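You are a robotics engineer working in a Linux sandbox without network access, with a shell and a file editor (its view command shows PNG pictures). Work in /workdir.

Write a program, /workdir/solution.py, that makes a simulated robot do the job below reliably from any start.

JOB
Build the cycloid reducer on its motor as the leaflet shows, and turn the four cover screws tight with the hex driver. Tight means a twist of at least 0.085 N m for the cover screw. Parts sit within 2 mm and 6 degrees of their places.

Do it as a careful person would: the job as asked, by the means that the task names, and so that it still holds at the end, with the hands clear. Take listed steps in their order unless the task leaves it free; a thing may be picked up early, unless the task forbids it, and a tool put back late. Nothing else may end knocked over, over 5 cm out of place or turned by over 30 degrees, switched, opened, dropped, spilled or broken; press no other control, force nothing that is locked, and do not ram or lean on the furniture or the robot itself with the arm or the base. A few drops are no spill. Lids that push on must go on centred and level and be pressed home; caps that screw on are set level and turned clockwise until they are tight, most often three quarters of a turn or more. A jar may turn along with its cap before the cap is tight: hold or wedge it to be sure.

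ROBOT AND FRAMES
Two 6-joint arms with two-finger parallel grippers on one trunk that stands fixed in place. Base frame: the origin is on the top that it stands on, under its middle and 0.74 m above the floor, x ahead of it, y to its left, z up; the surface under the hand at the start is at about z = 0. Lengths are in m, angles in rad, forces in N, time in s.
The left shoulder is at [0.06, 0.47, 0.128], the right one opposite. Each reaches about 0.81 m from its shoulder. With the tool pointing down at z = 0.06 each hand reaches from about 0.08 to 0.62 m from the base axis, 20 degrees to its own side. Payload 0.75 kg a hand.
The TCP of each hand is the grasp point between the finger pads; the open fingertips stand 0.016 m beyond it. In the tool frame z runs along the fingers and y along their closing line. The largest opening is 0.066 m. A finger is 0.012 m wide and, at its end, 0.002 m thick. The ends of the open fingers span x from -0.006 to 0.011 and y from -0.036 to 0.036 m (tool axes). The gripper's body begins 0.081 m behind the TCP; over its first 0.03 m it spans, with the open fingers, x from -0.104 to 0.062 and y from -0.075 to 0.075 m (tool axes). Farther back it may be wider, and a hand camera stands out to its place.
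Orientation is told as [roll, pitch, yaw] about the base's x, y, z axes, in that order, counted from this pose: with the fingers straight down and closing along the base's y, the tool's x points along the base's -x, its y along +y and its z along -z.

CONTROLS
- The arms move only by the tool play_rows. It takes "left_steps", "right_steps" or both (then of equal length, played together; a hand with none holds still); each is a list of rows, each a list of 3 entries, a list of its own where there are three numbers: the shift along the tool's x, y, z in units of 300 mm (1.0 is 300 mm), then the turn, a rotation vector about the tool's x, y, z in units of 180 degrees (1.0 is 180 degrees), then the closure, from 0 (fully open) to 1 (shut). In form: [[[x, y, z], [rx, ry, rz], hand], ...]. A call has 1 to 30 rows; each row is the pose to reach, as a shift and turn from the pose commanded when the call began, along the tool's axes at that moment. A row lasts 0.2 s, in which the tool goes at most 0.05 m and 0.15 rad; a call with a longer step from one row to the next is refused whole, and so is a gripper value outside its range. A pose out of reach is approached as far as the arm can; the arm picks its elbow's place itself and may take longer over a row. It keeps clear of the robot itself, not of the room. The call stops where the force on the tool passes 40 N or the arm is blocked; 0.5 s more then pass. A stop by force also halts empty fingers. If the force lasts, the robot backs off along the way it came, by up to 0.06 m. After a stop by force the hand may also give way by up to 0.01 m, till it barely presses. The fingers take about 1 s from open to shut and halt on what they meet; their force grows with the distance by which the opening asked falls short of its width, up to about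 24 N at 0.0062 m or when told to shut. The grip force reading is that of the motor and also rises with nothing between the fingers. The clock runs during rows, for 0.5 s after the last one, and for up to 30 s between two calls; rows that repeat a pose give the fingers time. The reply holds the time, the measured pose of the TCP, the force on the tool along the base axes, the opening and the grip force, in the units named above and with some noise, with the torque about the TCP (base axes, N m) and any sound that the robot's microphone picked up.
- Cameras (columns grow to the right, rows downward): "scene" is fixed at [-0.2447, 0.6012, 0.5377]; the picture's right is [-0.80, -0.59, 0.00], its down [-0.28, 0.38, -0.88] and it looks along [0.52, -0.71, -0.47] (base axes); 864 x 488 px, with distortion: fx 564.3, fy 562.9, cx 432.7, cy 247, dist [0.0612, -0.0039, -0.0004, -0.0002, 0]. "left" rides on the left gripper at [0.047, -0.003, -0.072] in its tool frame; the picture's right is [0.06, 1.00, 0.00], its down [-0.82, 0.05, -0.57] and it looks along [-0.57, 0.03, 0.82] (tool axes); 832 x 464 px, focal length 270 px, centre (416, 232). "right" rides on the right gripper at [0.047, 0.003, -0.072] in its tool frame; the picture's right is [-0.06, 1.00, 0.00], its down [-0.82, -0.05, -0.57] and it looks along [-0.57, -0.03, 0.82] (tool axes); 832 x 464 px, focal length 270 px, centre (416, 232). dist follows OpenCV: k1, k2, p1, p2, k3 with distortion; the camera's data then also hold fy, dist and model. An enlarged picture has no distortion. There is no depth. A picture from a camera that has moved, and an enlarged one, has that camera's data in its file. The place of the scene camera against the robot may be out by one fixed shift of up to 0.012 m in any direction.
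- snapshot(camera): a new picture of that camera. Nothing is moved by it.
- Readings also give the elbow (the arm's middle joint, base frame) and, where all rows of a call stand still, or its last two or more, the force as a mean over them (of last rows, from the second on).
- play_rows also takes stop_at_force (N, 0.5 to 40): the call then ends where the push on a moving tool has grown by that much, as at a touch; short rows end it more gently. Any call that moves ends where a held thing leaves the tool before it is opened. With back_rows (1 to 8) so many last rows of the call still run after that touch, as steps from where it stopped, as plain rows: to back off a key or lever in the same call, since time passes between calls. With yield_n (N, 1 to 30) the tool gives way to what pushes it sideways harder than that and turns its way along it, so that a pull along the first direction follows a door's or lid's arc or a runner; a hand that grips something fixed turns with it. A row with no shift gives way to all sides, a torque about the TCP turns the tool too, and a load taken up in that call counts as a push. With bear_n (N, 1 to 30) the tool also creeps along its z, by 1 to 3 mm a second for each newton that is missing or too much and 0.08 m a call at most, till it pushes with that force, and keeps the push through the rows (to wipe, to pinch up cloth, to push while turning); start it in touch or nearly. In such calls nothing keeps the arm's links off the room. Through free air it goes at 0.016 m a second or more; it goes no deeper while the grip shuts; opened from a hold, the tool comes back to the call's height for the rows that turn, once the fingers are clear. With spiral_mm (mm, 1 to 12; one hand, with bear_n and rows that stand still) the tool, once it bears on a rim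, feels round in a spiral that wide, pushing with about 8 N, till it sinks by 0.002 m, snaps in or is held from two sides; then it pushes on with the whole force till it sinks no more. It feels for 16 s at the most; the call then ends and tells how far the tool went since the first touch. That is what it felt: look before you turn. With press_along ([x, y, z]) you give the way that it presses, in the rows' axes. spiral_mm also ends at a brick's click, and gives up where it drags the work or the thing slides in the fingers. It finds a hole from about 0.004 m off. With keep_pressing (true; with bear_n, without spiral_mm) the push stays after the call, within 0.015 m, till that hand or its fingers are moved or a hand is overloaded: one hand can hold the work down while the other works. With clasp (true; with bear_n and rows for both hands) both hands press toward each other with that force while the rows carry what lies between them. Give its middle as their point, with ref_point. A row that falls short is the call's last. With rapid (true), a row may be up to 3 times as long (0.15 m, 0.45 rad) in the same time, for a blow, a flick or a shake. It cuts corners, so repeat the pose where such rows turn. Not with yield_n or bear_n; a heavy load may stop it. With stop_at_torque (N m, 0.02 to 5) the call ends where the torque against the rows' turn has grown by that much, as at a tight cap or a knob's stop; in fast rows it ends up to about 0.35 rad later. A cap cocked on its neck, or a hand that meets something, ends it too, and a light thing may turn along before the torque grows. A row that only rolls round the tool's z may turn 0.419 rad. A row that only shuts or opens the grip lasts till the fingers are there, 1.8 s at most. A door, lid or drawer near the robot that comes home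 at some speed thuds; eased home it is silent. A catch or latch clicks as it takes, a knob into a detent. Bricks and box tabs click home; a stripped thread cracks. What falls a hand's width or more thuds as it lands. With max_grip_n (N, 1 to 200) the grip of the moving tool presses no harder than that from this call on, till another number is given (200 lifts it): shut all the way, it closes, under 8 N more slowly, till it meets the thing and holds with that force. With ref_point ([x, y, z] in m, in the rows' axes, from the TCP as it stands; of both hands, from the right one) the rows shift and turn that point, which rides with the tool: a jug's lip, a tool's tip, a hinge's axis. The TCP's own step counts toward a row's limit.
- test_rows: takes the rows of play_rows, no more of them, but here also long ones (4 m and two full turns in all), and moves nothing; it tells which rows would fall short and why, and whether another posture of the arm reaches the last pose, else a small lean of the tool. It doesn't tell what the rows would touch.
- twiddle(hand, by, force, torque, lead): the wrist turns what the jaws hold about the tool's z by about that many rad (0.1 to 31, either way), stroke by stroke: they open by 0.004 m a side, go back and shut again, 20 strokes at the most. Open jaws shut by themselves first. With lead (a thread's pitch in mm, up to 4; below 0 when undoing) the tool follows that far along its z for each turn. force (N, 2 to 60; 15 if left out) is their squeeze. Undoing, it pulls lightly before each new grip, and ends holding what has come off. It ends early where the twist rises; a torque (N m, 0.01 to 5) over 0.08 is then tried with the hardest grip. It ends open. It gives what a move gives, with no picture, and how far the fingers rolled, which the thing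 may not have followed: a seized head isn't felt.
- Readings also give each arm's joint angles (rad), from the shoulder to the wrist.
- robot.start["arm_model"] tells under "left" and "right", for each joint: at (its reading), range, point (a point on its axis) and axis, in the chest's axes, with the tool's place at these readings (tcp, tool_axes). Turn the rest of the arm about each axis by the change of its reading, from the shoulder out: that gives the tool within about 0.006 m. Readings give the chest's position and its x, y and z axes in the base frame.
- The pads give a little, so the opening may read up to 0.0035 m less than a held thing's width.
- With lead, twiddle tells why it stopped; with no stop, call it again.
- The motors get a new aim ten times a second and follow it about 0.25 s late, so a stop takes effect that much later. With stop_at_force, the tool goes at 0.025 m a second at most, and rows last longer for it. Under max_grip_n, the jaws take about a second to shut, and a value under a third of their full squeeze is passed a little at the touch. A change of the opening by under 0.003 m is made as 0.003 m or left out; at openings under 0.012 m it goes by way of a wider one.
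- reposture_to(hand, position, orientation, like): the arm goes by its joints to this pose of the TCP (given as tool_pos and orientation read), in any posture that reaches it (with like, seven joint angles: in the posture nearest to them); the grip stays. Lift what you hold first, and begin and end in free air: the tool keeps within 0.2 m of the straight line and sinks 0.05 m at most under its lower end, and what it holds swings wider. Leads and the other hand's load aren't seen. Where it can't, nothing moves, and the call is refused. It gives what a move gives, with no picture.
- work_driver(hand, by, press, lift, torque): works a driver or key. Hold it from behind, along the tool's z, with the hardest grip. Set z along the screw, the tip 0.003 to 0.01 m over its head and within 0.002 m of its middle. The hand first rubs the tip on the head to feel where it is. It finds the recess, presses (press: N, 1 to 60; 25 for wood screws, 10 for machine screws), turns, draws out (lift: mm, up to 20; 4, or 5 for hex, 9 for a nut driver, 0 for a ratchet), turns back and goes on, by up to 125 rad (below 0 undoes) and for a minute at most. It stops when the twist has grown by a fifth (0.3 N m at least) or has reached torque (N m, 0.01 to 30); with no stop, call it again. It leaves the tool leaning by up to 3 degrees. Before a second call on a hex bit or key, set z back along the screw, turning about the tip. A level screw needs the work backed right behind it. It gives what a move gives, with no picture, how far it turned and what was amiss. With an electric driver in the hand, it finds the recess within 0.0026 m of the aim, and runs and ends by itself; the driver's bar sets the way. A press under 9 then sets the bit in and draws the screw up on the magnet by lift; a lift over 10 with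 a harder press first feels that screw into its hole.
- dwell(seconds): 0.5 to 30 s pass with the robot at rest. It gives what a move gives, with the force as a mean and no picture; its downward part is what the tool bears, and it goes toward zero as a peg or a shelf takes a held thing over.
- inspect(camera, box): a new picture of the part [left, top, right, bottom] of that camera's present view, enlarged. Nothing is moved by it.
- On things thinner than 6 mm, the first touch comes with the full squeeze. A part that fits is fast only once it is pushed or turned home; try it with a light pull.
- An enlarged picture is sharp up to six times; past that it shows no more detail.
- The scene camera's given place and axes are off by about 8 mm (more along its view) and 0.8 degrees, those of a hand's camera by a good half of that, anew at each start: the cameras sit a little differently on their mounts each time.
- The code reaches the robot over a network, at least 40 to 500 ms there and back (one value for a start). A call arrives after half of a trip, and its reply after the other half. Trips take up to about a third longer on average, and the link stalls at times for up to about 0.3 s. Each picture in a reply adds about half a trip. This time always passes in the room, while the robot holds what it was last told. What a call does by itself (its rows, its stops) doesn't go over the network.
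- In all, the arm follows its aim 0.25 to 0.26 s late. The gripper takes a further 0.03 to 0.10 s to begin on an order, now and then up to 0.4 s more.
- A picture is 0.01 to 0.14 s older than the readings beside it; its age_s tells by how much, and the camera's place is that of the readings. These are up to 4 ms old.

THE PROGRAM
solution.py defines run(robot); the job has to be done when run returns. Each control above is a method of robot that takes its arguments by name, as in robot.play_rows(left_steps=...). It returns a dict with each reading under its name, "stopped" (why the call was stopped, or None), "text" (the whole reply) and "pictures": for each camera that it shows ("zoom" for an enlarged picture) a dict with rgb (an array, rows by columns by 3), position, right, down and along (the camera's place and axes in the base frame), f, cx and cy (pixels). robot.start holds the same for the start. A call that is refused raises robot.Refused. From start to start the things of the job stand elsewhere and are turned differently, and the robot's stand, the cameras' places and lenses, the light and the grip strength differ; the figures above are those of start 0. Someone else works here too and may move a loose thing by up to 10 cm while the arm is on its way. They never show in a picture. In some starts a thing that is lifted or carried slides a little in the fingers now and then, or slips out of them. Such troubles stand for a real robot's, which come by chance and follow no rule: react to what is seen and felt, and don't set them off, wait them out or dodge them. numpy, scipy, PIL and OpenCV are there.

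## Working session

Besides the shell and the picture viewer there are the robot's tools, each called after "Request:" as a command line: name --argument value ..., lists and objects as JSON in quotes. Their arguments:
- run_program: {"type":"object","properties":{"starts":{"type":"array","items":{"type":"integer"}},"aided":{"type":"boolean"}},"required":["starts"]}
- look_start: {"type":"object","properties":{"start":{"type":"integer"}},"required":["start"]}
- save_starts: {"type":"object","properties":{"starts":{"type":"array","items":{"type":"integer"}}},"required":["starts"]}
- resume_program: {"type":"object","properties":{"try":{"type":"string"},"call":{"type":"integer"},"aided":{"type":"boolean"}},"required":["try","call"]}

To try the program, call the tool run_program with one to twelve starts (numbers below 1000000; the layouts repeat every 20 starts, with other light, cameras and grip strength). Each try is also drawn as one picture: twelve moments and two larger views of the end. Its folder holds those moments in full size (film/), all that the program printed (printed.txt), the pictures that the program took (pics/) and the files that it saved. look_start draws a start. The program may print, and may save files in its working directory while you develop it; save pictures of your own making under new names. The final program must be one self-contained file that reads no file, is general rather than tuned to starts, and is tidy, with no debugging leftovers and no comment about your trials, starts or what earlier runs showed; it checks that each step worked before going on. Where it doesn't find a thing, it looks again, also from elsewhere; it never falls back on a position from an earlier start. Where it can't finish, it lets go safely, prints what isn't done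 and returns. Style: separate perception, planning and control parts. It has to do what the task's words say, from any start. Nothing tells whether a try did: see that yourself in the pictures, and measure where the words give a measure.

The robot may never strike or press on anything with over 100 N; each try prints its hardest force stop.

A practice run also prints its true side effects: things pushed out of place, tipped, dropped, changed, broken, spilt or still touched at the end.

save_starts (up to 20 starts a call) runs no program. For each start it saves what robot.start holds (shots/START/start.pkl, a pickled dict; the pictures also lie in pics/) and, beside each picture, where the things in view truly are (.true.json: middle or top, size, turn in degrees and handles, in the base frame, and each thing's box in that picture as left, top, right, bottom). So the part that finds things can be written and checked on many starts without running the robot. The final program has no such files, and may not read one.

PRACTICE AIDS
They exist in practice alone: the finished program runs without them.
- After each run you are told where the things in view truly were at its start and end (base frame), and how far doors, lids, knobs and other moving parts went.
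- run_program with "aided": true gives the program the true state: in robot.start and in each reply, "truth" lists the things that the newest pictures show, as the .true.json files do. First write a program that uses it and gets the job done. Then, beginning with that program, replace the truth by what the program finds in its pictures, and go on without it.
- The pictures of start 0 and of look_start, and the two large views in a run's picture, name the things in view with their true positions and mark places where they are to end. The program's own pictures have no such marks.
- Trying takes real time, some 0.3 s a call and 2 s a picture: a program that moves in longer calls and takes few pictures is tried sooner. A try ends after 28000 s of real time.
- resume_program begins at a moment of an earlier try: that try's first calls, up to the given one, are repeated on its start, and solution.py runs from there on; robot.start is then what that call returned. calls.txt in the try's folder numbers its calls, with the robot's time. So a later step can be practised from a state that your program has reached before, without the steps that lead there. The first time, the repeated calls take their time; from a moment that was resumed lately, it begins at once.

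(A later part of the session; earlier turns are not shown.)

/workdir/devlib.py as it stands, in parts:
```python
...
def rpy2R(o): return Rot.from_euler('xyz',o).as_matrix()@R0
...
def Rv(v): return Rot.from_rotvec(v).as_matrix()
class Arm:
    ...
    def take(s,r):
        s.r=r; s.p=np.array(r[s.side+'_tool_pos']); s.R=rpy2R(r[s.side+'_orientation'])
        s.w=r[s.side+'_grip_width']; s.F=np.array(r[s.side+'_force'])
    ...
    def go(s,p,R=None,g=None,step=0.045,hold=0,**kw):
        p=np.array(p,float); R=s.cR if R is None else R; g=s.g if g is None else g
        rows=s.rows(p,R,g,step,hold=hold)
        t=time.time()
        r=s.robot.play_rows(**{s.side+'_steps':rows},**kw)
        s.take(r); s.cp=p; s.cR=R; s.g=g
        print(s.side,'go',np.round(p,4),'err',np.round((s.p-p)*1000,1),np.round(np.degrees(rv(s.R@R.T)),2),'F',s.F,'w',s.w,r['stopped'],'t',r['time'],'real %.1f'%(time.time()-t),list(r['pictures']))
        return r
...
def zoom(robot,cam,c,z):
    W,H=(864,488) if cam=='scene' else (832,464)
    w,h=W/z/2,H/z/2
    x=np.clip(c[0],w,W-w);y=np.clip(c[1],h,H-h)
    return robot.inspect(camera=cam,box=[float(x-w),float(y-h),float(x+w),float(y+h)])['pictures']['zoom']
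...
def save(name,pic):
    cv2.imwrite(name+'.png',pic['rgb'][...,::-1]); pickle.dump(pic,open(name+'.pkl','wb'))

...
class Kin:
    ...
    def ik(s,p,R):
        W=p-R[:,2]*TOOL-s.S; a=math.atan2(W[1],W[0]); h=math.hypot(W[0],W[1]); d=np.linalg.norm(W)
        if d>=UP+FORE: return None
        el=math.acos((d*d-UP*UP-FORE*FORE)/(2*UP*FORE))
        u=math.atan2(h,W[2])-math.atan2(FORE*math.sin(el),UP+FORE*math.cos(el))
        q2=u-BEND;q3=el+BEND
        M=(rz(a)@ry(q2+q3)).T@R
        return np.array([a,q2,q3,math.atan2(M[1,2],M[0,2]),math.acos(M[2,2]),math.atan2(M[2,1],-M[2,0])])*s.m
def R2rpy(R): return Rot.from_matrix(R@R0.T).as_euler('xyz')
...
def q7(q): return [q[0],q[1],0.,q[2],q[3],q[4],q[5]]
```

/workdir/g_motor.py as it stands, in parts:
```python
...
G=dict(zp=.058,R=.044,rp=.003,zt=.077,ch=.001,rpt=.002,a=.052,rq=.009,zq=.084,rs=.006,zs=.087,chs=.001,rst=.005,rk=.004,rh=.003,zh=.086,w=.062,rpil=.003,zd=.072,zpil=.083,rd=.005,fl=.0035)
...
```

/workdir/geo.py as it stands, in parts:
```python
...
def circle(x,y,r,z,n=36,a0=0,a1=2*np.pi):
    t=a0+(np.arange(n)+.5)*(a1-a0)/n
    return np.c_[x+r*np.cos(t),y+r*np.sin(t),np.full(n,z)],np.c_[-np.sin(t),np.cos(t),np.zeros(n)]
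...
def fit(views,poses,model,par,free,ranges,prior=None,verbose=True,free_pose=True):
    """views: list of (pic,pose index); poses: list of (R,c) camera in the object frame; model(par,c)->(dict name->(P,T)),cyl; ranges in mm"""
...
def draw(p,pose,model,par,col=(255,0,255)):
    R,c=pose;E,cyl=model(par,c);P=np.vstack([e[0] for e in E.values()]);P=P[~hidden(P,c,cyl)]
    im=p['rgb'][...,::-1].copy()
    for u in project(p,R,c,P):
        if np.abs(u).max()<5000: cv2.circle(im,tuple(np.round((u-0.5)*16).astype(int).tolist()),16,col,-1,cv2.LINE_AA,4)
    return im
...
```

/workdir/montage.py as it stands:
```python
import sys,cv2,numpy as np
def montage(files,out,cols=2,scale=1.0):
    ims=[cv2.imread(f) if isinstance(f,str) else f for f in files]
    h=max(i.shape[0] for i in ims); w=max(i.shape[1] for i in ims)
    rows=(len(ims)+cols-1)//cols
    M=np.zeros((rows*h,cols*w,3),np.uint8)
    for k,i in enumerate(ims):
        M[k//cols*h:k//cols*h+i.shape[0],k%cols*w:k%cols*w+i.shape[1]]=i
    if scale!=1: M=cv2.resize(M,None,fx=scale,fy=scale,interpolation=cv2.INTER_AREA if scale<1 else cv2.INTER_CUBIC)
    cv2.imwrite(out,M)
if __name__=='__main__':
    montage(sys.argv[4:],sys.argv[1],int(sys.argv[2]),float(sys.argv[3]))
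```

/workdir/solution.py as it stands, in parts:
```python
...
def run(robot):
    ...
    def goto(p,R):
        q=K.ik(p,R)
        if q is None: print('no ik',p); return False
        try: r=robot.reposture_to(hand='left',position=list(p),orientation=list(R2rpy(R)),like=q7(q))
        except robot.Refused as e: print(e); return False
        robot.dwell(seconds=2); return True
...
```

View /workdir/v/a.png

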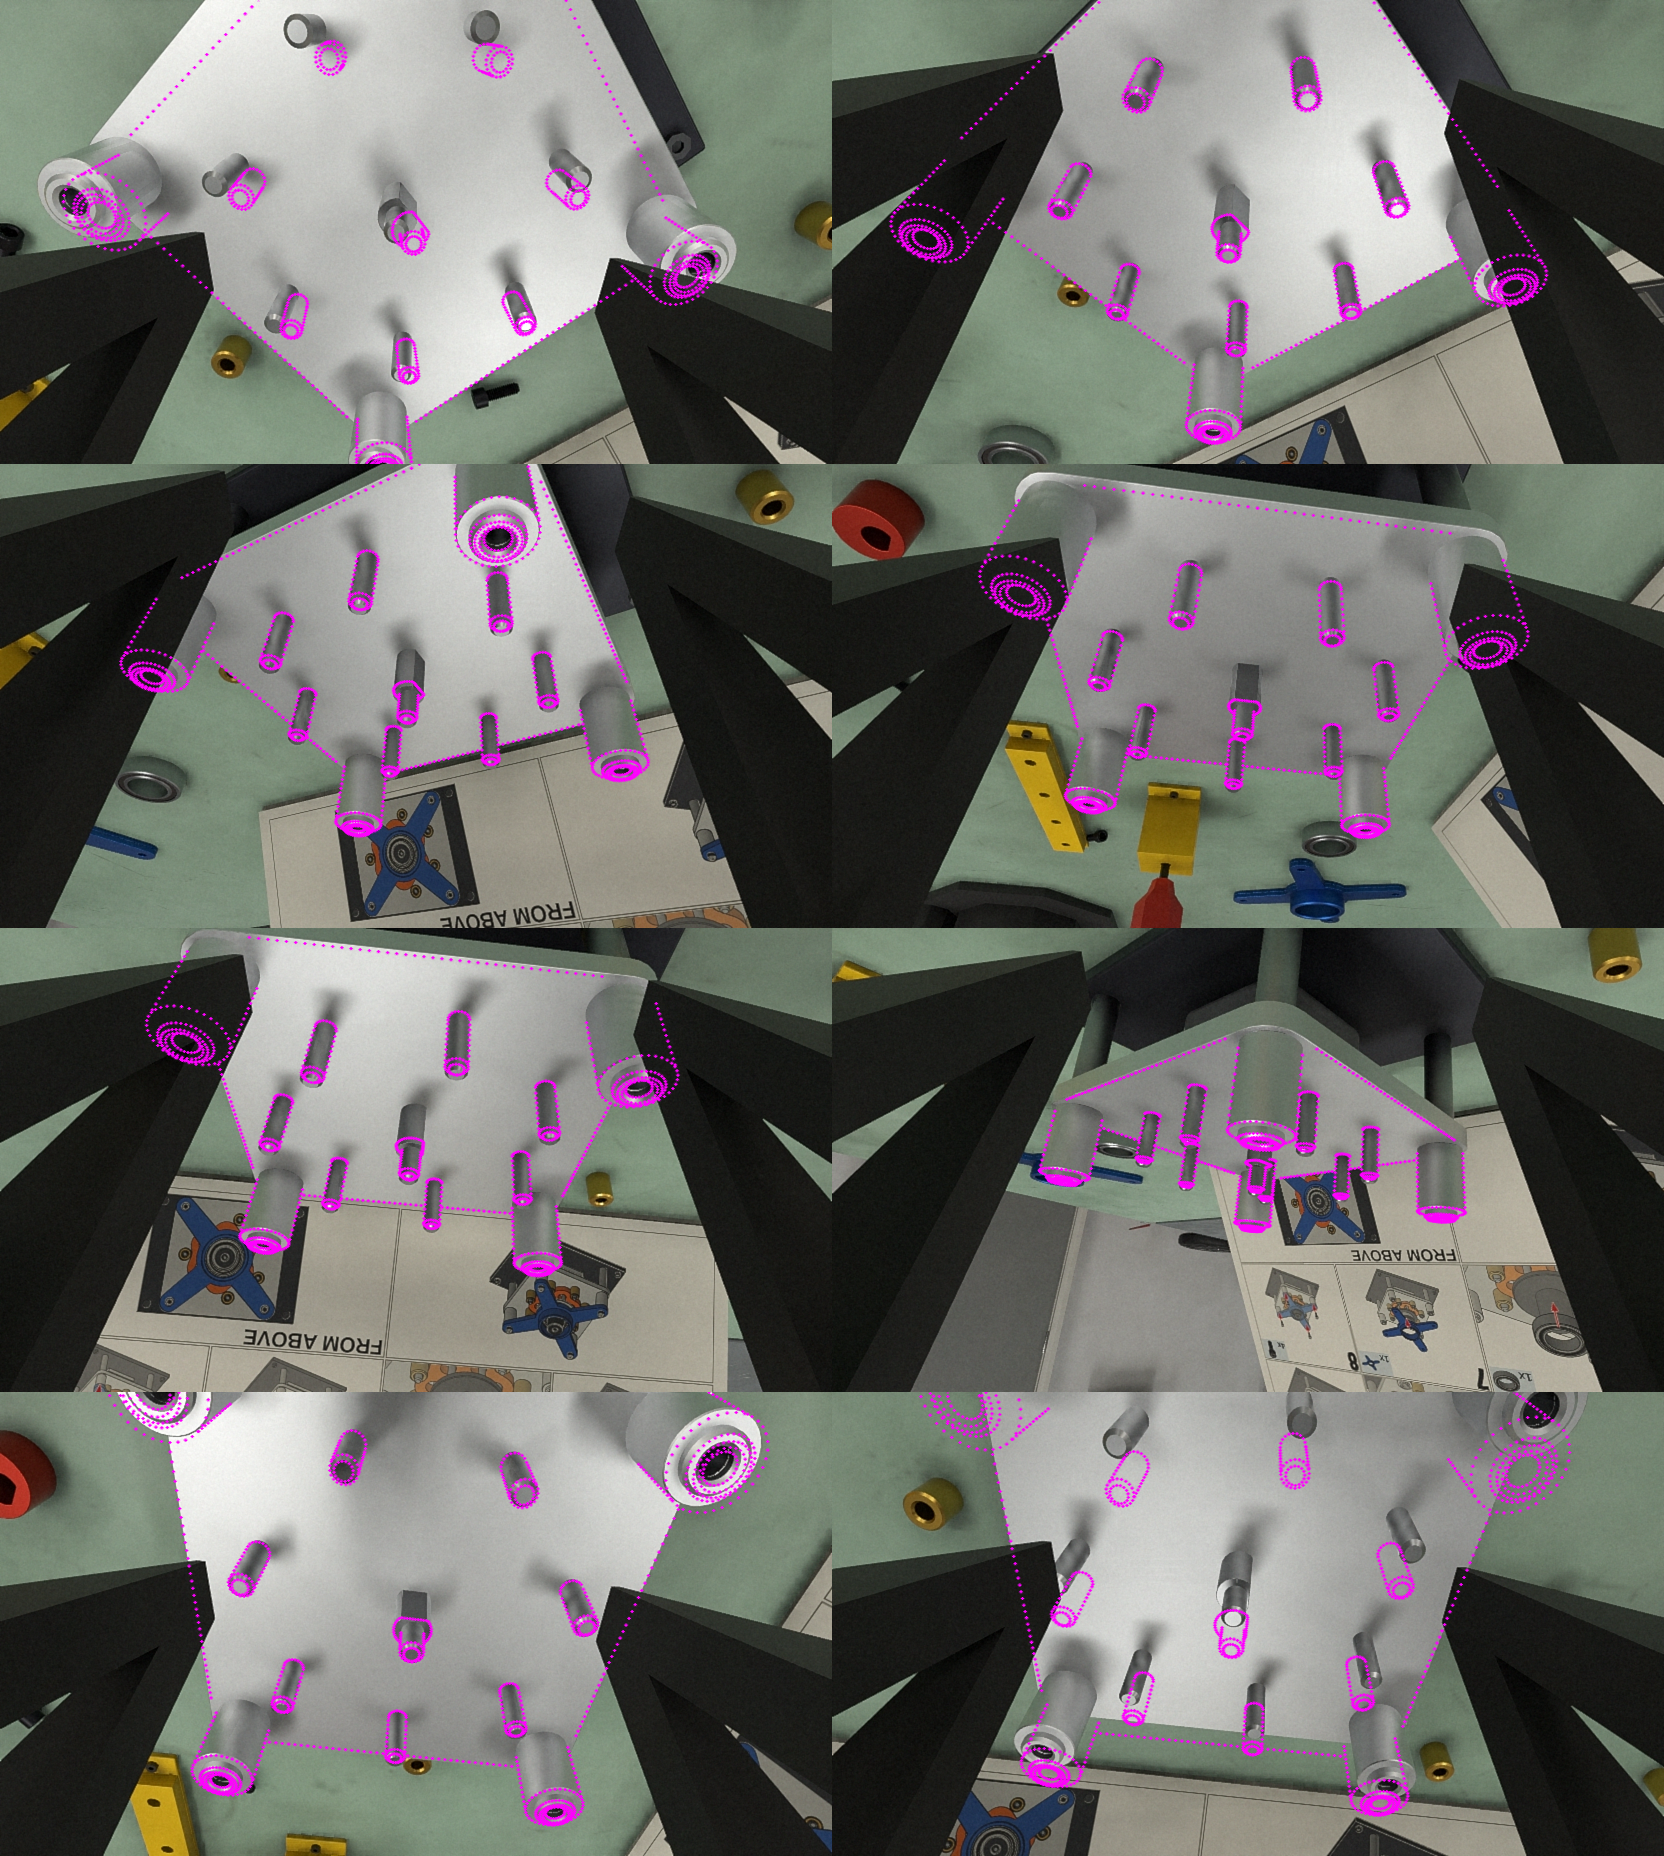

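```bash
cd /workdir; cat > g2.py <<'E'
from g_motor import *
views,poses=pickle.load(open('v/gm.pkl','rb'))
views=[v for v in views if v[1] not in(0,7)]
G['zt']=.078;G['zpil']=.084;G['w']=.063
free=[k for k in G if k not in('zp','R')]
par,poses=fit(views,poses,motor,G,free,[1,0.8,0.6,0.5,0.4,0.3,0.25,0.2])
montage([draw(p,poses[i],motor,par) for p,i in views if any(k in p['name'] for k in('v1_shaft','v2_post1','v5_post1','v6_pin'))][:4],'v/a.png')
pickle.dump((views,poses,par),open('v/gm2.pkl','wb'))
E
python3 g2.py
```

```text
  dflat      n=244 med -0.004 mad 0.088
  dtop       n=513 med 0.023 mad 0.078
  hole       n=1234 med 0.056 mad 0.144
  pilch      n=467 med 0.002 mad 0.044
  pilsil     n=387 med -0.004 mad 0.034
  piltop     n=483 med 0.007 mad 0.049
  pinch      n=2642 med -0.002 mad 0.053
  pinfoot    n=1608 med 0.045 mad 0.068
  pinsil     n=2542 med -0.003 mad 0.025
  pintop     n=2442 med 0.008 mad 0.056
  plate      n=2235 med -0.015 mad 0.051
  postsil    n=1465 med 0.008 mad 0.035
  posttop    n=1599 med 0.001 mad 0.100
  sink       n=1241 med 0.002 mad 0.085
  spigch     n=1836 med -0.008 mad 0.077
  spigtop    n=1852 med 0.011 mad 0.072
{'rp': 2.99, 'zt': 79.04, 'ch': 1.04, 'rpt': 1.98, 'a': 52.0, 'rq': 9.0, 'zq': 83.71, 'rs': 6.21, 'zs': 87.05, 'chs': 0.93, 'rst': 5.29, 'rk': 4.04, 'rh': 3.1, 'zh': 86.13, 'w': 62.74, 'rpil': 3.0, 'zd': 73.95, 'zpil': 85.04, 'rd': 4.93, 'fl': 3.5}
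```

View /workdir/v/a.png

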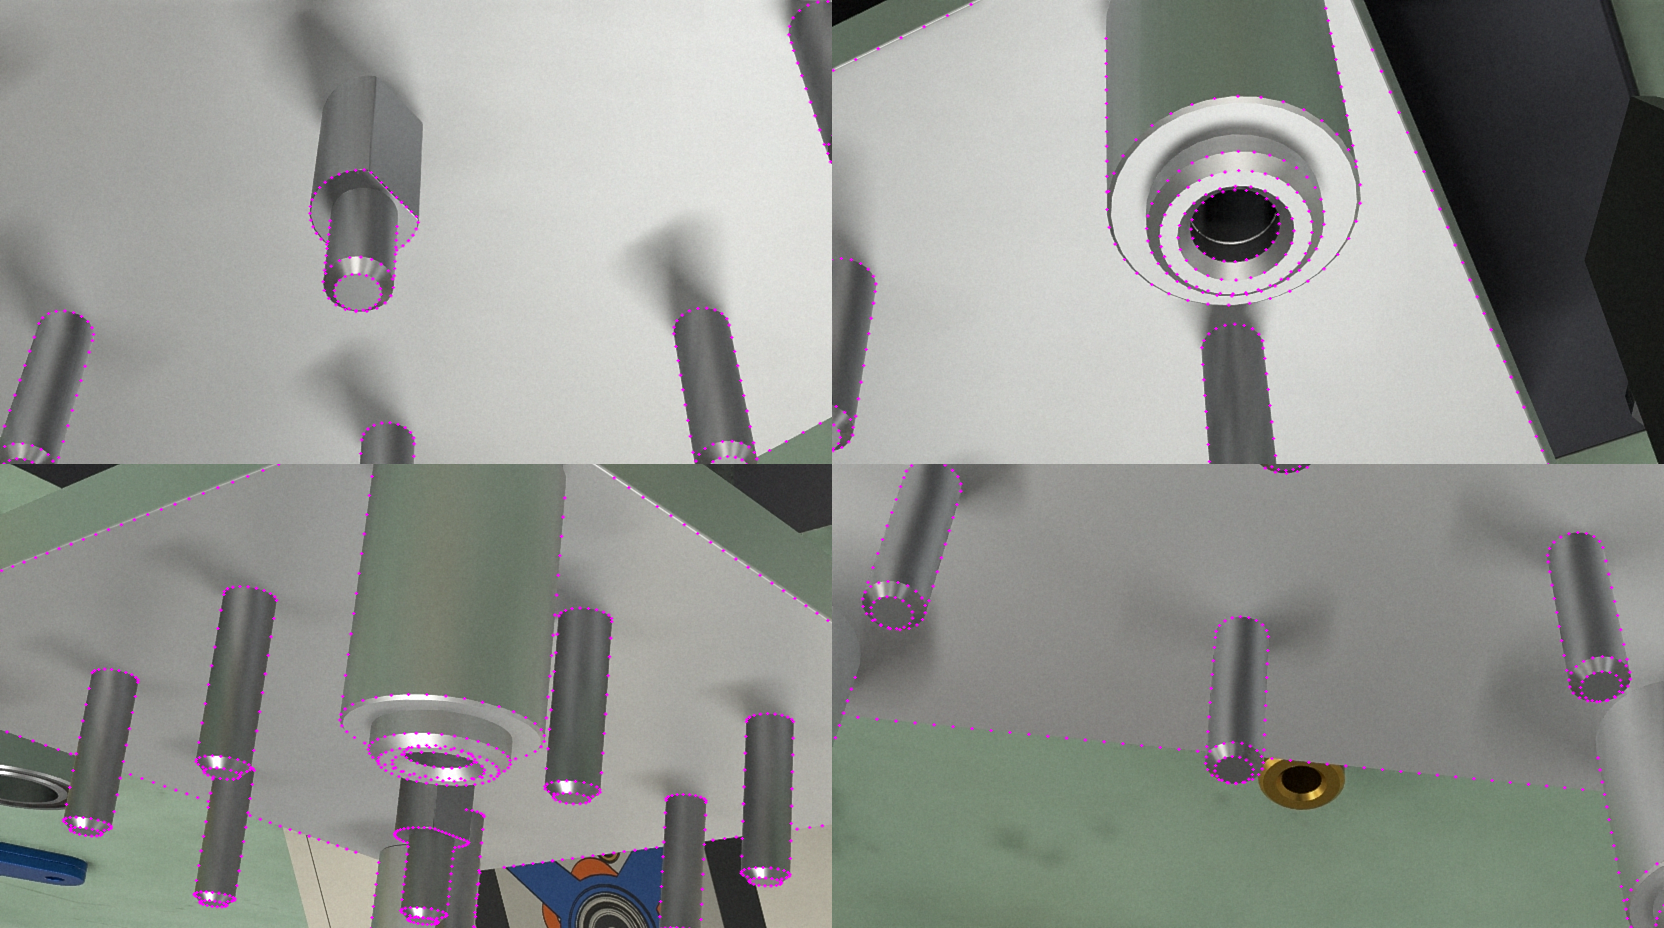

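```bash
cd /workdir
mkdir -p src; cat > src/a_math.py <<'E'
import math

import cv2
import numpy as np
from scipy.ndimage import gaussian_filter1d
from scipy.spatial.transform import Rotation

# ======================================================================================
# Geometry.  A pose is a 4 x 4 matrix; lengths are in m and angles in rad.
# ======================================================================================

MM = 0.001
DEG = math.pi / 180
UP = np.array([0.0, 0.0, 1.0])
FINGERS_DOWN = np.diag([-1.0, 1.0, -1.0])


def rot(vector):
    return cv2.Rodrigues(np.asarray(vector, float))[0]


def rot_vector(matrix):
    return Rotation.from_matrix(matrix).as_rotvec()


def rot_y(angle):
    c, s = math.cos(angle), math.sin(angle)
    return np.array([[c, 0, s], [0, 1, 0], [-s, 0, c]])


def rot_z(angle):
    c, s = math.cos(angle), math.sin(angle)
    return np.array([[c, -s, 0], [s, c, 0], [0, 0, 1]])


def pose(position=(0, 0, 0), rotation=None):
    matrix = np.eye(4)
    matrix[:3, 3] = position
    if rotation is not None:
        matrix[:3, :3] = rotation
    return matrix


def inverse(matrix):
    return pose(-matrix[:3, :3].T @ matrix[:3, 3], matrix[:3, :3].T)


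def apply(matrix, points):
    return np.asarray(points, float) @ matrix[:3, :3].T + matrix[:3, 3]


def shifted(matrix, shift):
    return pose(matrix[:3, 3] + shift, matrix[:3, :3])


def twist_pose(twist):
    return pose(twist[:3], rot(twist[3:]))


def pose_twist(matrix):
    return np.r_[matrix[:3, 3], rot_vector(matrix[:3, :3])]


def difference(goal, start):
    """Shift and turn from one pose to another, along the axes of the frame they are given in."""
    return np.r_[goal[:3, 3] - start[:3, 3], rot_vector(goal[:3, :3] @ start[:3, :3].T)]


def between(start, goal, share):
    step = difference(goal, start) * share
    return pose(start[:3, 3] + step[:3], rot(step[3:]) @ start[:3, :3])


def norm(vector):
    return float(np.linalg.norm(vector))


def unit(vector):
    return np.asarray(vector, float) / max(norm(vector), 1e-12)


def wrap(angle, period=2 * math.pi):
    return (angle + period / 2) % period - period / 2


def heading(vector):
    return math.atan2(vector[1], vector[0])


def level(angle):
    return np.array([math.cos(angle), math.sin(angle), 0.0])


def angle_between(a, b):
    return math.atan2(norm(np.cross(a, b)), float(np.dot(a, b)))


def turn_onto(a, b):
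    """The smallest rotation that takes direction a to direction b."""
    return rot(unit(np.cross(a, b)) * angle_between(a, b))


def hand_rotation(yaw, pitch=0.0):
    """Fingers down, leaning by pitch about their closing line, then turned by yaw."""
    return rot_z(yaw) @ rot_y(pitch) @ FINGERS_DOWN


E
cat > src/b_vision.py <<'E'
# ======================================================================================
# Perception: pictures, edge models and their fit
# ======================================================================================


class View:
    """One picture, with the pose of its camera (x right, y down, z along the view)."""

    def __init__(self, picture):
        self.rgb = picture["rgb"]
        self.height, self.width = self.rgb.shape[:2]
        self.f = float(picture["f"])
        self.middle = np.array([picture["cx"], picture["cy"]], float)
        left, _, right = np.linalg.svd(np.column_stack([picture[k] for k in ("right", "down", "along")]))
        self.camera = pose(picture["position"], left @ right)
        self.blocked = np.zeros((self.height, self.width), np.uint8)
        self._blurred = {}

    def pixels(self, in_camera):
        return self.middle + self.f * in_camera[..., :2] / np.maximum(in_camera[..., 2:], 1e-4)

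    def project(self, points):
        return self.pixels(apply(inverse(self.camera), points))

    def ray(self, pixels):
        flat = (np.asarray(pixels, float) - self.middle) / self.f
        return np.concatenate([flat, np.ones_like(flat[..., :1])], -1) @ self.camera[:3, :3].T

    def on_level(self, pixels, height):
        """Where the rays through pixels meet the level plane at this height."""
        ray, eye = self.ray(pixels), self.camera[:3, 3]
        return eye + ray * (height - eye[2]) / np.minimum(ray[..., 2:], -1e-3)

    def shows(self, pixels, margin=3):
        x, y = np.atleast_2d(pixels).T
        inside = (x > margin) & (x < self.width - margin) & (y > margin) & (y < self.height - margin)
        inside[inside] = self.blocked[y[inside].astype(int), x[inside].astype(int)] == 0
        return inside

    def block(self, pixels, grow=0):
        """Leaves the convex hull of these pixels out of all fits."""
        hull = cv2.convexHull(np.clip(pixels, -2e4, 2e4).astype(np.int32))
        cv2.fillConvexPoly(self.blocked, hull, 1)
        if grow >= 1:
            cv2.polylines(self.blocked, [hull], True, 1, int(2 * grow))

    def blurred(self, sigma):
        key = round(2 * math.log2(sigma))
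        if key not in self._blurred:
            tone = np.sqrt(self.rgb.astype(np.float32) + 12) * 22
            self._blurred[key] = cv2.GaussianBlur(tone, (0, 0), 2 ** (key / 2))
        return self._blurred[key]

    def sample(self, pixels, sigma=0.7):
        at = (pixels - 0.5).astype(np.float32)
        return cv2.remap(self.blurred(sigma), at[..., 0], at[..., 1], cv2.INTER_LINEAR, borderMode=cv2.BORDER_REPLICATE)


class Shape:
    """The edges of a thing in its own frame, and upright cylinders that may hide them.  Given in mm."""

    def __init__(self, spacing=1.0):
        self.spacing = spacing
        self.points, self.tangents = np.zeros((0, 3)), np.zeros((0, 3))
        self.walls, self.solids = [], []

    def path(self, corners):
        corners = np.asarray(corners, float)
        run = np.r_[0, np.cumsum(np.linalg.norm(np.diff(corners, axis=0), axis=1))]
        count = max(2, round(run[-1] / self.spacing))
        at = (np.arange(count) + 0.5) * run[-1] / count
        points, ahead, behind = (np.column_stack([np.interp(at + step, run, c) for c in corners.T])
                                 for step in (0, 0.2, -0.2))
        self.points = np.vstack([self.points, points * MM])
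        self.tangents = np.vstack([self.tangents, (ahead - behind) / 0.4])
        return self

    def ring(self, radius, z, at=(0, 0), arc=(0, 2 * math.pi)):
        angles = np.linspace(*arc, 121)
        return self.path(np.column_stack([at[0] + radius * np.cos(angles), at[1] + radius * np.sin(angles),
                                          np.full(121, z)]))

    def solid(self, radius, low, high, at=(0, 0)):
        self.solids.append(np.array([*at, radius, low, high]) * MM)
        return self

    def cylinder(self, radius, low, high, at=(0, 0)):
        self.walls.append(np.array([*at, radius, low, high]) * MM)
        return self.solid(radius, low, high, at)

    def add(self, other, placement):
        """Takes in another shape that stands upright at this pose."""
        self.points = np.vstack([self.points, apply(placement, other.points)])
        self.tangents = np.vstack([self.tangents, other.tangents @ placement[:3, :3].T])
        for mine, theirs in ((self.walls, other.walls), (self.solids, other.solids)):
            for x, y, radius, low, high in theirs:
                foot = apply(placement, [x, y, low])
                mine.append(np.array([foot[0], foot[1], radius, foot[2], foot[2] + high - low]))
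        return self

    def hides(self, points, eye):
        if not self.solids or not len(points):
            return np.zeros(len(points), bool)
        x, y, radius, low, high = np.array(self.solids).T[:, :, None]
        slack = 0.1 * MM
        way = eye - points
        rise = np.where(np.abs(way[:, 2]) < 1e-9, 1e-9, way[:, 2])
        a, b = (low + slack - points[:, 2]) / rise, (high - slack - points[:, 2]) / rise
        enter, leave = np.maximum(np.minimum(a, b), 0), np.minimum(np.maximum(a, b), 1)
        dx, dy = points[:, 0] - x, points[:, 1] - y
        nearest = -(dx * way[:, 0] + dy * way[:, 1]) / (way[:, 0] ** 2 + way[:, 1] ** 2 + 1e-12)
        nearest = np.minimum(np.maximum(nearest, enter), leave)
        gap = np.hypot(dx + nearest * way[:, 0], dy + nearest * way[:, 1])
        return ((leave > enter) & (gap < radius - slack)).any(0)

    def edges(self, eye):
        """Points and tangents of the edges and outlines that an eye at this place can see."""
        points, tangents = [self.points], [self.tangents]
        for x, y, radius, low, high in self.walls:
            way = eye[:2] - (x, y)
            if norm(way) > 1.5 * radius:
                heights = np.arange(low + 0.7 * MM, high - 0.4 * MM, self.spacing * MM)
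                for side in (-1, 1):
                    rim = (x, y, 0) + radius * level(heading(way) + side * math.acos(radius / norm(way)))
                    points.append(rim + heights[:, None] * UP)
                    tangents.append(np.tile(UP, (len(heights), 1)))
        points, tangents = np.vstack(points), np.vstack(tangents)
        seen = ~self.hides(points, eye)
        return points[seen], tangents[seen]


def visible_edges(view, shape, placement):
    """The shape's edge points that the view shows, with their pixels and normals."""
    local = inverse(view.camera) @ placement
    points, tangents = shape.edges(inverse(local)[:3, 3])
    pixels = view.pixels(apply(local, points))
    seen = view.shows(pixels) & (apply(local, points)[:, 2] > 0.02)
    points, pixels = points[seen], pixels[seen]
    along = view.pixels(apply(local, points + 0.1 * MM * tangents[seen])) - pixels
    along /= np.linalg.norm(along, axis=1, keepdims=True) + 1e-12
    return points, pixels, along[:, ::-1] * (-1, 1)


def nearest_edges(view, pixels, normals, reach):
    """For each pixel, how far along its normal the likeliest edge lies (nan where there is none)."""
    step = max(0.7, reach / 5)
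    offsets = np.arange(-7, 8) * step
    line = pixels[:, None] + offsets[:, None] * normals[:, None]
    along = (normals[:, ::-1] * (-1.5, 1.5))[:, None]
    profile = sum(view.sample(line + k * along, step) for k in (-1, 0, 1)) / 3
    slope = np.linalg.norm(profile[:, 2:] - profile[:, :-2], axis=2)
    before, here, after = slope[:, :-2], slope[:, 1:-1], slope[:, 2:]
    offsets = offsets[2:-2]
    peak = (here >= before) & (here > after) & (here > 5)
    merit = peak * np.sqrt(here) * np.exp(-(offsets / reach) ** 2)
    pick = np.arange(len(pixels)), merit.argmax(1)
    fine = 0.5 * (before[pick] - after[pick]) / np.minimum(before[pick] - 2 * here[pick] + after[pick], -1e-6)
    return np.where(merit[pick] > 0, offsets[pick[1]] + step * fine, np.nan)


class Fit:
    """A fitted pose, the share of its edges that were found, and the information in it (own frame)."""

    def __init__(self, placement, share=0.0, count=0, information=None):
        self.pose, self.share, self.count = placement, share, count
        self.information = np.zeros((6, 6)) if information is None else information


def fit_edges(views, shape, start, spread, reaches=(2.0, 1.4, 1.0, 0.7, 0.5, 0.35, 0.3), prior=None):
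    """Moves the shape from start till its edges lie on those in the views.

    spread tells how far each of its three shifts and three turns may stray from the prior pose;
    reaches are the distances (mm) over which the edges are sought, round by round.
    """
    placement, prior = start, start if prior is None else prior
    stiffness = np.diag(1 / np.square(spread))
    for reach in reaches:
        rows, gaps, noises, count = [], [], [], 0
        for view in views:
            points, pixels, normals = visible_edges(view, shape, placement)
            if not len(points):
                continue
            local = inverse(view.camera) @ placement
            in_camera = apply(local, points)
            per_mm = view.f * MM / np.median(in_camera[:, 2])
            found = nearest_edges(view, pixels, normals, max(reach * per_mm, 1.6))
            slant = -(normals * in_camera[:, :2]).sum(1) / in_camera[:, 2]
            pull = (np.column_stack([normals, slant]) * view.f / in_camera[:, 2:]) @ local[:3, :3]
            keep = ~np.isnan(found)
            rows.append(np.hstack([pull, np.cross(points, pull)])[keep])
            gaps.append(found[keep])
            noises.append(np.full(keep.sum(), max(reach * per_mm / 3.5, 0.45)))
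            count += len(points)
        if sum(map(len, gaps)) < 10:
            return Fit(placement)
        noise = np.concatenate(noises)
        rows, gaps = np.vstack(rows) / noise[:, None], np.concatenate(gaps) / noise
        strayed, step = pose_twist(inverse(prior) @ placement), np.zeros(6)
        for width in (3.0, 2.0, 1.5, 1.0, 1.0, 1.0):
            weight = 0.15 / (1 + ((gaps - rows @ step) / width) ** 2)
            information = rows.T @ (rows * weight[:, None])
            step = np.linalg.solve(information + stiffness, rows.T @ (weight * gaps) - stiffness @ strayed)
        placement = placement @ twist_pose(step)
    return Fit(placement, float((np.abs(gaps - rows @ step) < 1.6).sum() / count), count, information)


def search_edges(view, shape, guesses, reach, grain=1.0 * MM, keep=3):
    """The best few poses among the guesses, each slid across the view by up to reach."""
    eye = view.camera[:3, 3]
    depth = apply(inverse(view.camera), guesses[0][:3, 3])[2]
    shrink = max(1.0, grain * view.f / depth)
    size = round(view.width / shrink), round(view.height / shrink)
    small = cv2.resize(view.blurred(0.7), size, interpolation=cv2.INTER_AREA)
    gx, gy = (cv2.Sobel(small, cv2.CV_32F, *order) / 4 for order in ((1, 0), (0, 1)))
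    free = cv2.resize(view.blocked, size, interpolation=cv2.INTER_NEAREST) == 0
    slope = np.sqrt((gx * gx + gy * gy).sum(2))
    strength = slope / (slope + 12) * free
    doubled = np.arctan2(2 * (gx * gy).sum(2), (gx * gx - gy * gy).sum(2))
    span = max(1, round(reach * view.f / depth / shrink))
    maps = [np.pad(cv2.GaussianBlur(strength * np.cos(doubled - k * math.pi / 4), (0, 0), 0.7), span)
            for k in range(8)]
    results = []
    for guess in guesses:
        _, pixels, normals = visible_edges(view, shape, guess)
        stride = max(1, len(pixels) // 400)
        cells = (pixels[::stride] * size / (view.width, view.height)).astype(int)
        kinds = np.round(np.arctan2(normals[::stride, 1], normals[::stride, 0]) / (math.pi / 8)).astype(int) % 8
        score = np.zeros((2 * span + 1, 2 * span + 1), np.float32)
        for (x, y), kind in zip(cells, kinds):
            score += maps[kind][y:y + 2 * span + 1, x:x + 2 * span + 1]
        for _ in range(2):
            y, x = np.unravel_index(score.argmax(), score.shape)
            old = view.project(guess[:3, 3])
            swing = turn_onto(view.ray(old), view.ray(old + (np.array([x, y]) - span) * shrink))
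            results.append((score[y, x] / (len(cells) + 20), pose(eye + swing @ (guess[:3, 3] - eye), guess[:3, :3])))
            score[max(0, y - 2):y + 3, max(0, x - 2):x + 3] = -np.inf
    return [placement for _, placement in sorted(results, key=lambda item: -item[0])[:keep]]


def locate(views, shape, guesses, reach, spread, grain=1.0 * MM, keep=3):
    """Searches round the guesses in the first view and returns the best fit to all views."""
    starts = search_edges(views[0], shape, guesses, reach, grain, keep)
    reaches = np.geomspace(2.5 * grain / MM, 0.3, 8)
    return max((fit_edges(views, shape, start, spread, reaches) for start in starts), key=lambda fit: fit.share)


E
cat > src/c_parts.py <<'E'
# ======================================================================================
# Perception: the parts of the kit.  The motor's frame lies on its plate, x toward the first pin.
# ======================================================================================

PLATE_HEIGHT = 0.058
PINS = [44 * level(k * 2 * math.pi / 7)[:2] for k in range(7)]
POSTS = [np.array([52.0 * a, 52.0 * b]) for a, b in ((1, 1), (-1, 1), (-1, -1), (1, -1))]


def motor_shape(bare_pins=range(7), bare_shaft=True, bare_posts=True):
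    shape = Shape(1.3)
    for turn in range(4):
        shape.path(np.array([[62.75, -44, 0], [62.75, 44, 0]]) @ rot_z(turn * math.pi / 2))
    for k, at in enumerate(PINS):
        if k in bare_pins:
            shape.ring(3, 0, at).cylinder(3, 0, 20, at)
        shape.ring(3, 20, at).ring(2, 21, at).solid(2, 19, 21, at)
    for at in POSTS:
        shape.cylinder(9, 0, 25.6, at)
        if bare_posts:
            shape.ring(9, 25.6, at).ring(6.25, 28, at).ring(4.1, 29, at).ring(3.1, 28, at).solid(6.25, 25, 28, at)
    if bare_shaft:
        shape.cylinder(3, 16, 26).ring(3, 26).ring(2, 27).solid(4, 0, 16)
    return shape


E
cat > build.py <<'E'
import glob,sys
src=''.join(open(f).read() for f in sorted(glob.glob('/workdir/src/*.py')))
open('/workdir/sol.py','w').write(src.rstrip()+'\n')
E
cat > dv.py <<'E'
"""dev helpers on top of sol"""
import pickle,glob,json,sys,time
from sol import *
from montage import montage
np.set_printoptions(linewidth=200,suppress=True,precision=4)
def overlay(view,shape,T,im=None,col=(255,0,255),r=14):
    im=view.rgb[...,::-1].copy() if im is None else im
    _,px,_=visible_edges(view,shape,T)
    for u in px: cv2.circle(im,tuple(np.round((u-0.5)*16).astype(int).tolist()),r,col,-1,cv2.LINE_AA,4)
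    return im
def darkmask(v,th=50):
    g=cv2.GaussianBlur(v.rgb.max(2),(0,0),1.5)<th
    g=cv2.morphologyEx(g.astype(np.uint8),cv2.MORPH_OPEN,np.ones((int(v.f/20),)*2,np.uint8))
    v.blocked=cv2.dilate(g,np.ones((7,7),np.uint8)); return v
def mmdeg(t): return np.round(np.asarray(t)*[1000,1000,1000,57.3,57.3,57.3],2)
def loadpic(f):
    j=json.load(open(f[:-4]+'.json')); p={k:(np.array(v) if isinstance(v,list) else v) for k,v in j.items()}; p['rgb']=cv2.imread(f)[...,::-1].copy(); return p
E
python3 build.py; cat > t1.py <<'E'
from dv import *
ims=[];S=motor_shape()
for i in range(8):
    v=darkmask(View(pickle.load(open('runs/006_start1/v%d_mid.pkl'%i,'rb'))))
    t=time.time()
    G=[pose([0.2705,0.0718,0.058+dz],rot_z(-np.pi/2+a*DEG)) for a in(-6,-3,0,3,6) for dz in(-.006,0,.006)]
    f=locate([v],S,G,0.02,[.02,.02,.02,.1,.1,.1],1.5*MM)
    print(i,round(f.share,2),f.count,mmdeg(difference(f.pose,pose([0.2705,0.0718,0.058],rot_z(-np.pi/2)))),mmdeg(np.sqrt(np.diag(np.linalg.inv(f.information)))),round(time.time()-t,2))
    ims.append(overlay(v,S,f.pose))
montage(ims,'v/a.png',2,0.6)
E
python3 t1.py
```

```text
0 0.83 984 [-4.37 10.12  4.12  1.29 -0.34 -3.27] [0.02 0.02 0.04 0.05 0.05 0.02] 0.2
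1 0.88 807 [-6.64  8.04  3.87  1.27 -0.28 -3.32] [0.03 0.04 0.06 0.05 0.05 0.03] 0.18
2 0.83 1138 [-6.59  5.62  1.73  1.84 -0.92 -3.06] [0.03 0.05 0.05 0.03 0.04 0.02] 0.19
3 0.81 1018 [-4.11 11.76 -0.56  0.46 -0.61 -3.42] [0.05 0.02 0.05 0.04 0.05 0.03] 0.18
4 0.8 1039 [-4.57  0.6   2.68  2.55 -0.77 -2.7 ] [0.02 0.06 0.05 0.04 0.04 0.03] 0.19
5 0.73 1204 [-3.43  5.92 -1.86  2.1  -2.34 -2.03] [0.08 0.08 0.04 0.03 0.03 0.03] 0.18
6 0.83 1100 [-0.68 12.64  2.41  0.68 -0.34 -3.33] [0.02 0.02 0.04 0.04 0.04 0.02] 0.19
7 0.86 963 [-5.88  3.29  3.09  2.01 -0.37 -3.11] [0.02 0.03 0.04 0.04 0.04 0.02] 0.18
```

```bash
cd /workdir; cat > solution.py <<'E'
import sys,os
sys.path.insert(0,'/workdir')
from devlib import *
def run(robot):
    rng=np.random.default_rng(3);log=[]
    M=np.array([0.2705,0.0718,0.07])
    for side in('left','right'):
        K=Kin(side);A=Arm(robot,side)
        def goto(p,R):
            q=K.ik(p,R)
            try: r=robot.reposture_to(hand=side,position=list(p),orientation=list(R2rpy(R)),like=q7(q))
            except robot.Refused as e: print(e); return None
            A.take(r);A.cp=p;A.cR=R
            return robot.dwell(seconds=1)
        other=Kin('right' if side=='left' else 'left')
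        if side=='left': robot.reposture_to(hand='right',position=[0.3,-0.47,0.3],orientation=[0,0,0])
        goto(np.array([0.22,-0.3*K.sg,0.2]),rpy2R([0,0.5,0]))
        for g in(0,0.3,0.6,0.85,1,0):
            r=A.go(A.cp,g=g,hold=6)
            s=robot.snapshot(camera=side)['pictures'][side];s['w']=A.w;save('f_%s_%d_full'%(side,g*100),s)
            s=zoom(robot,side,(416,200),2.5);s['w']=A.w;save('f_%s_%d_z'%(side,g*100),s)
        n=0
        while n<36:
            p=np.array([rng.uniform(0.12,0.42),-K.sg*rng.uniform(-0.1,0.35),rng.uniform(0.16,0.27)])
            if n%3 and np.linalg.norm(p[:2]-M[:2])>0.17: continue
            R=Rv(np.r_[rng.normal(0,0.25 if n%2 else 0.03,2),0])@rpy2R([0,0,rng.uniform(-3.14,3.14)])
            q=K.ik(p,R)
            if q is None or abs(q[5])>2.9 or q[4]>2.15 or q[4]<0.4 or q[2]<0.4 or R[2,2]>-0.8: continue
            c=p+R@[0.047,0,-0.072];d=R.T@(M-c);z=d@[-0.57,0,0.82];u=270*d[1]/z;v=232+270*(d@[-0.82,0,-0.57])/z
            if z<0 or not((abs(u)<250 and 70<v<130) or (abs(u)<30 and 130<v<300)): continue
            r=goto(p,R)
            if r is None: continue
            n+=1
            s=zoom(robot,side,(416+u,v),float(np.clip(z/0.2*2.0,1.5,4.5)))
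            log.append((side,q,r,s))
        goto(np.array([0.3,-0.47*K.sg,0.3]),rpy2R([0,0,0]))
    pickle.dump(log,open('log.pkl','wb'))
E
```

```text
(no output)
```

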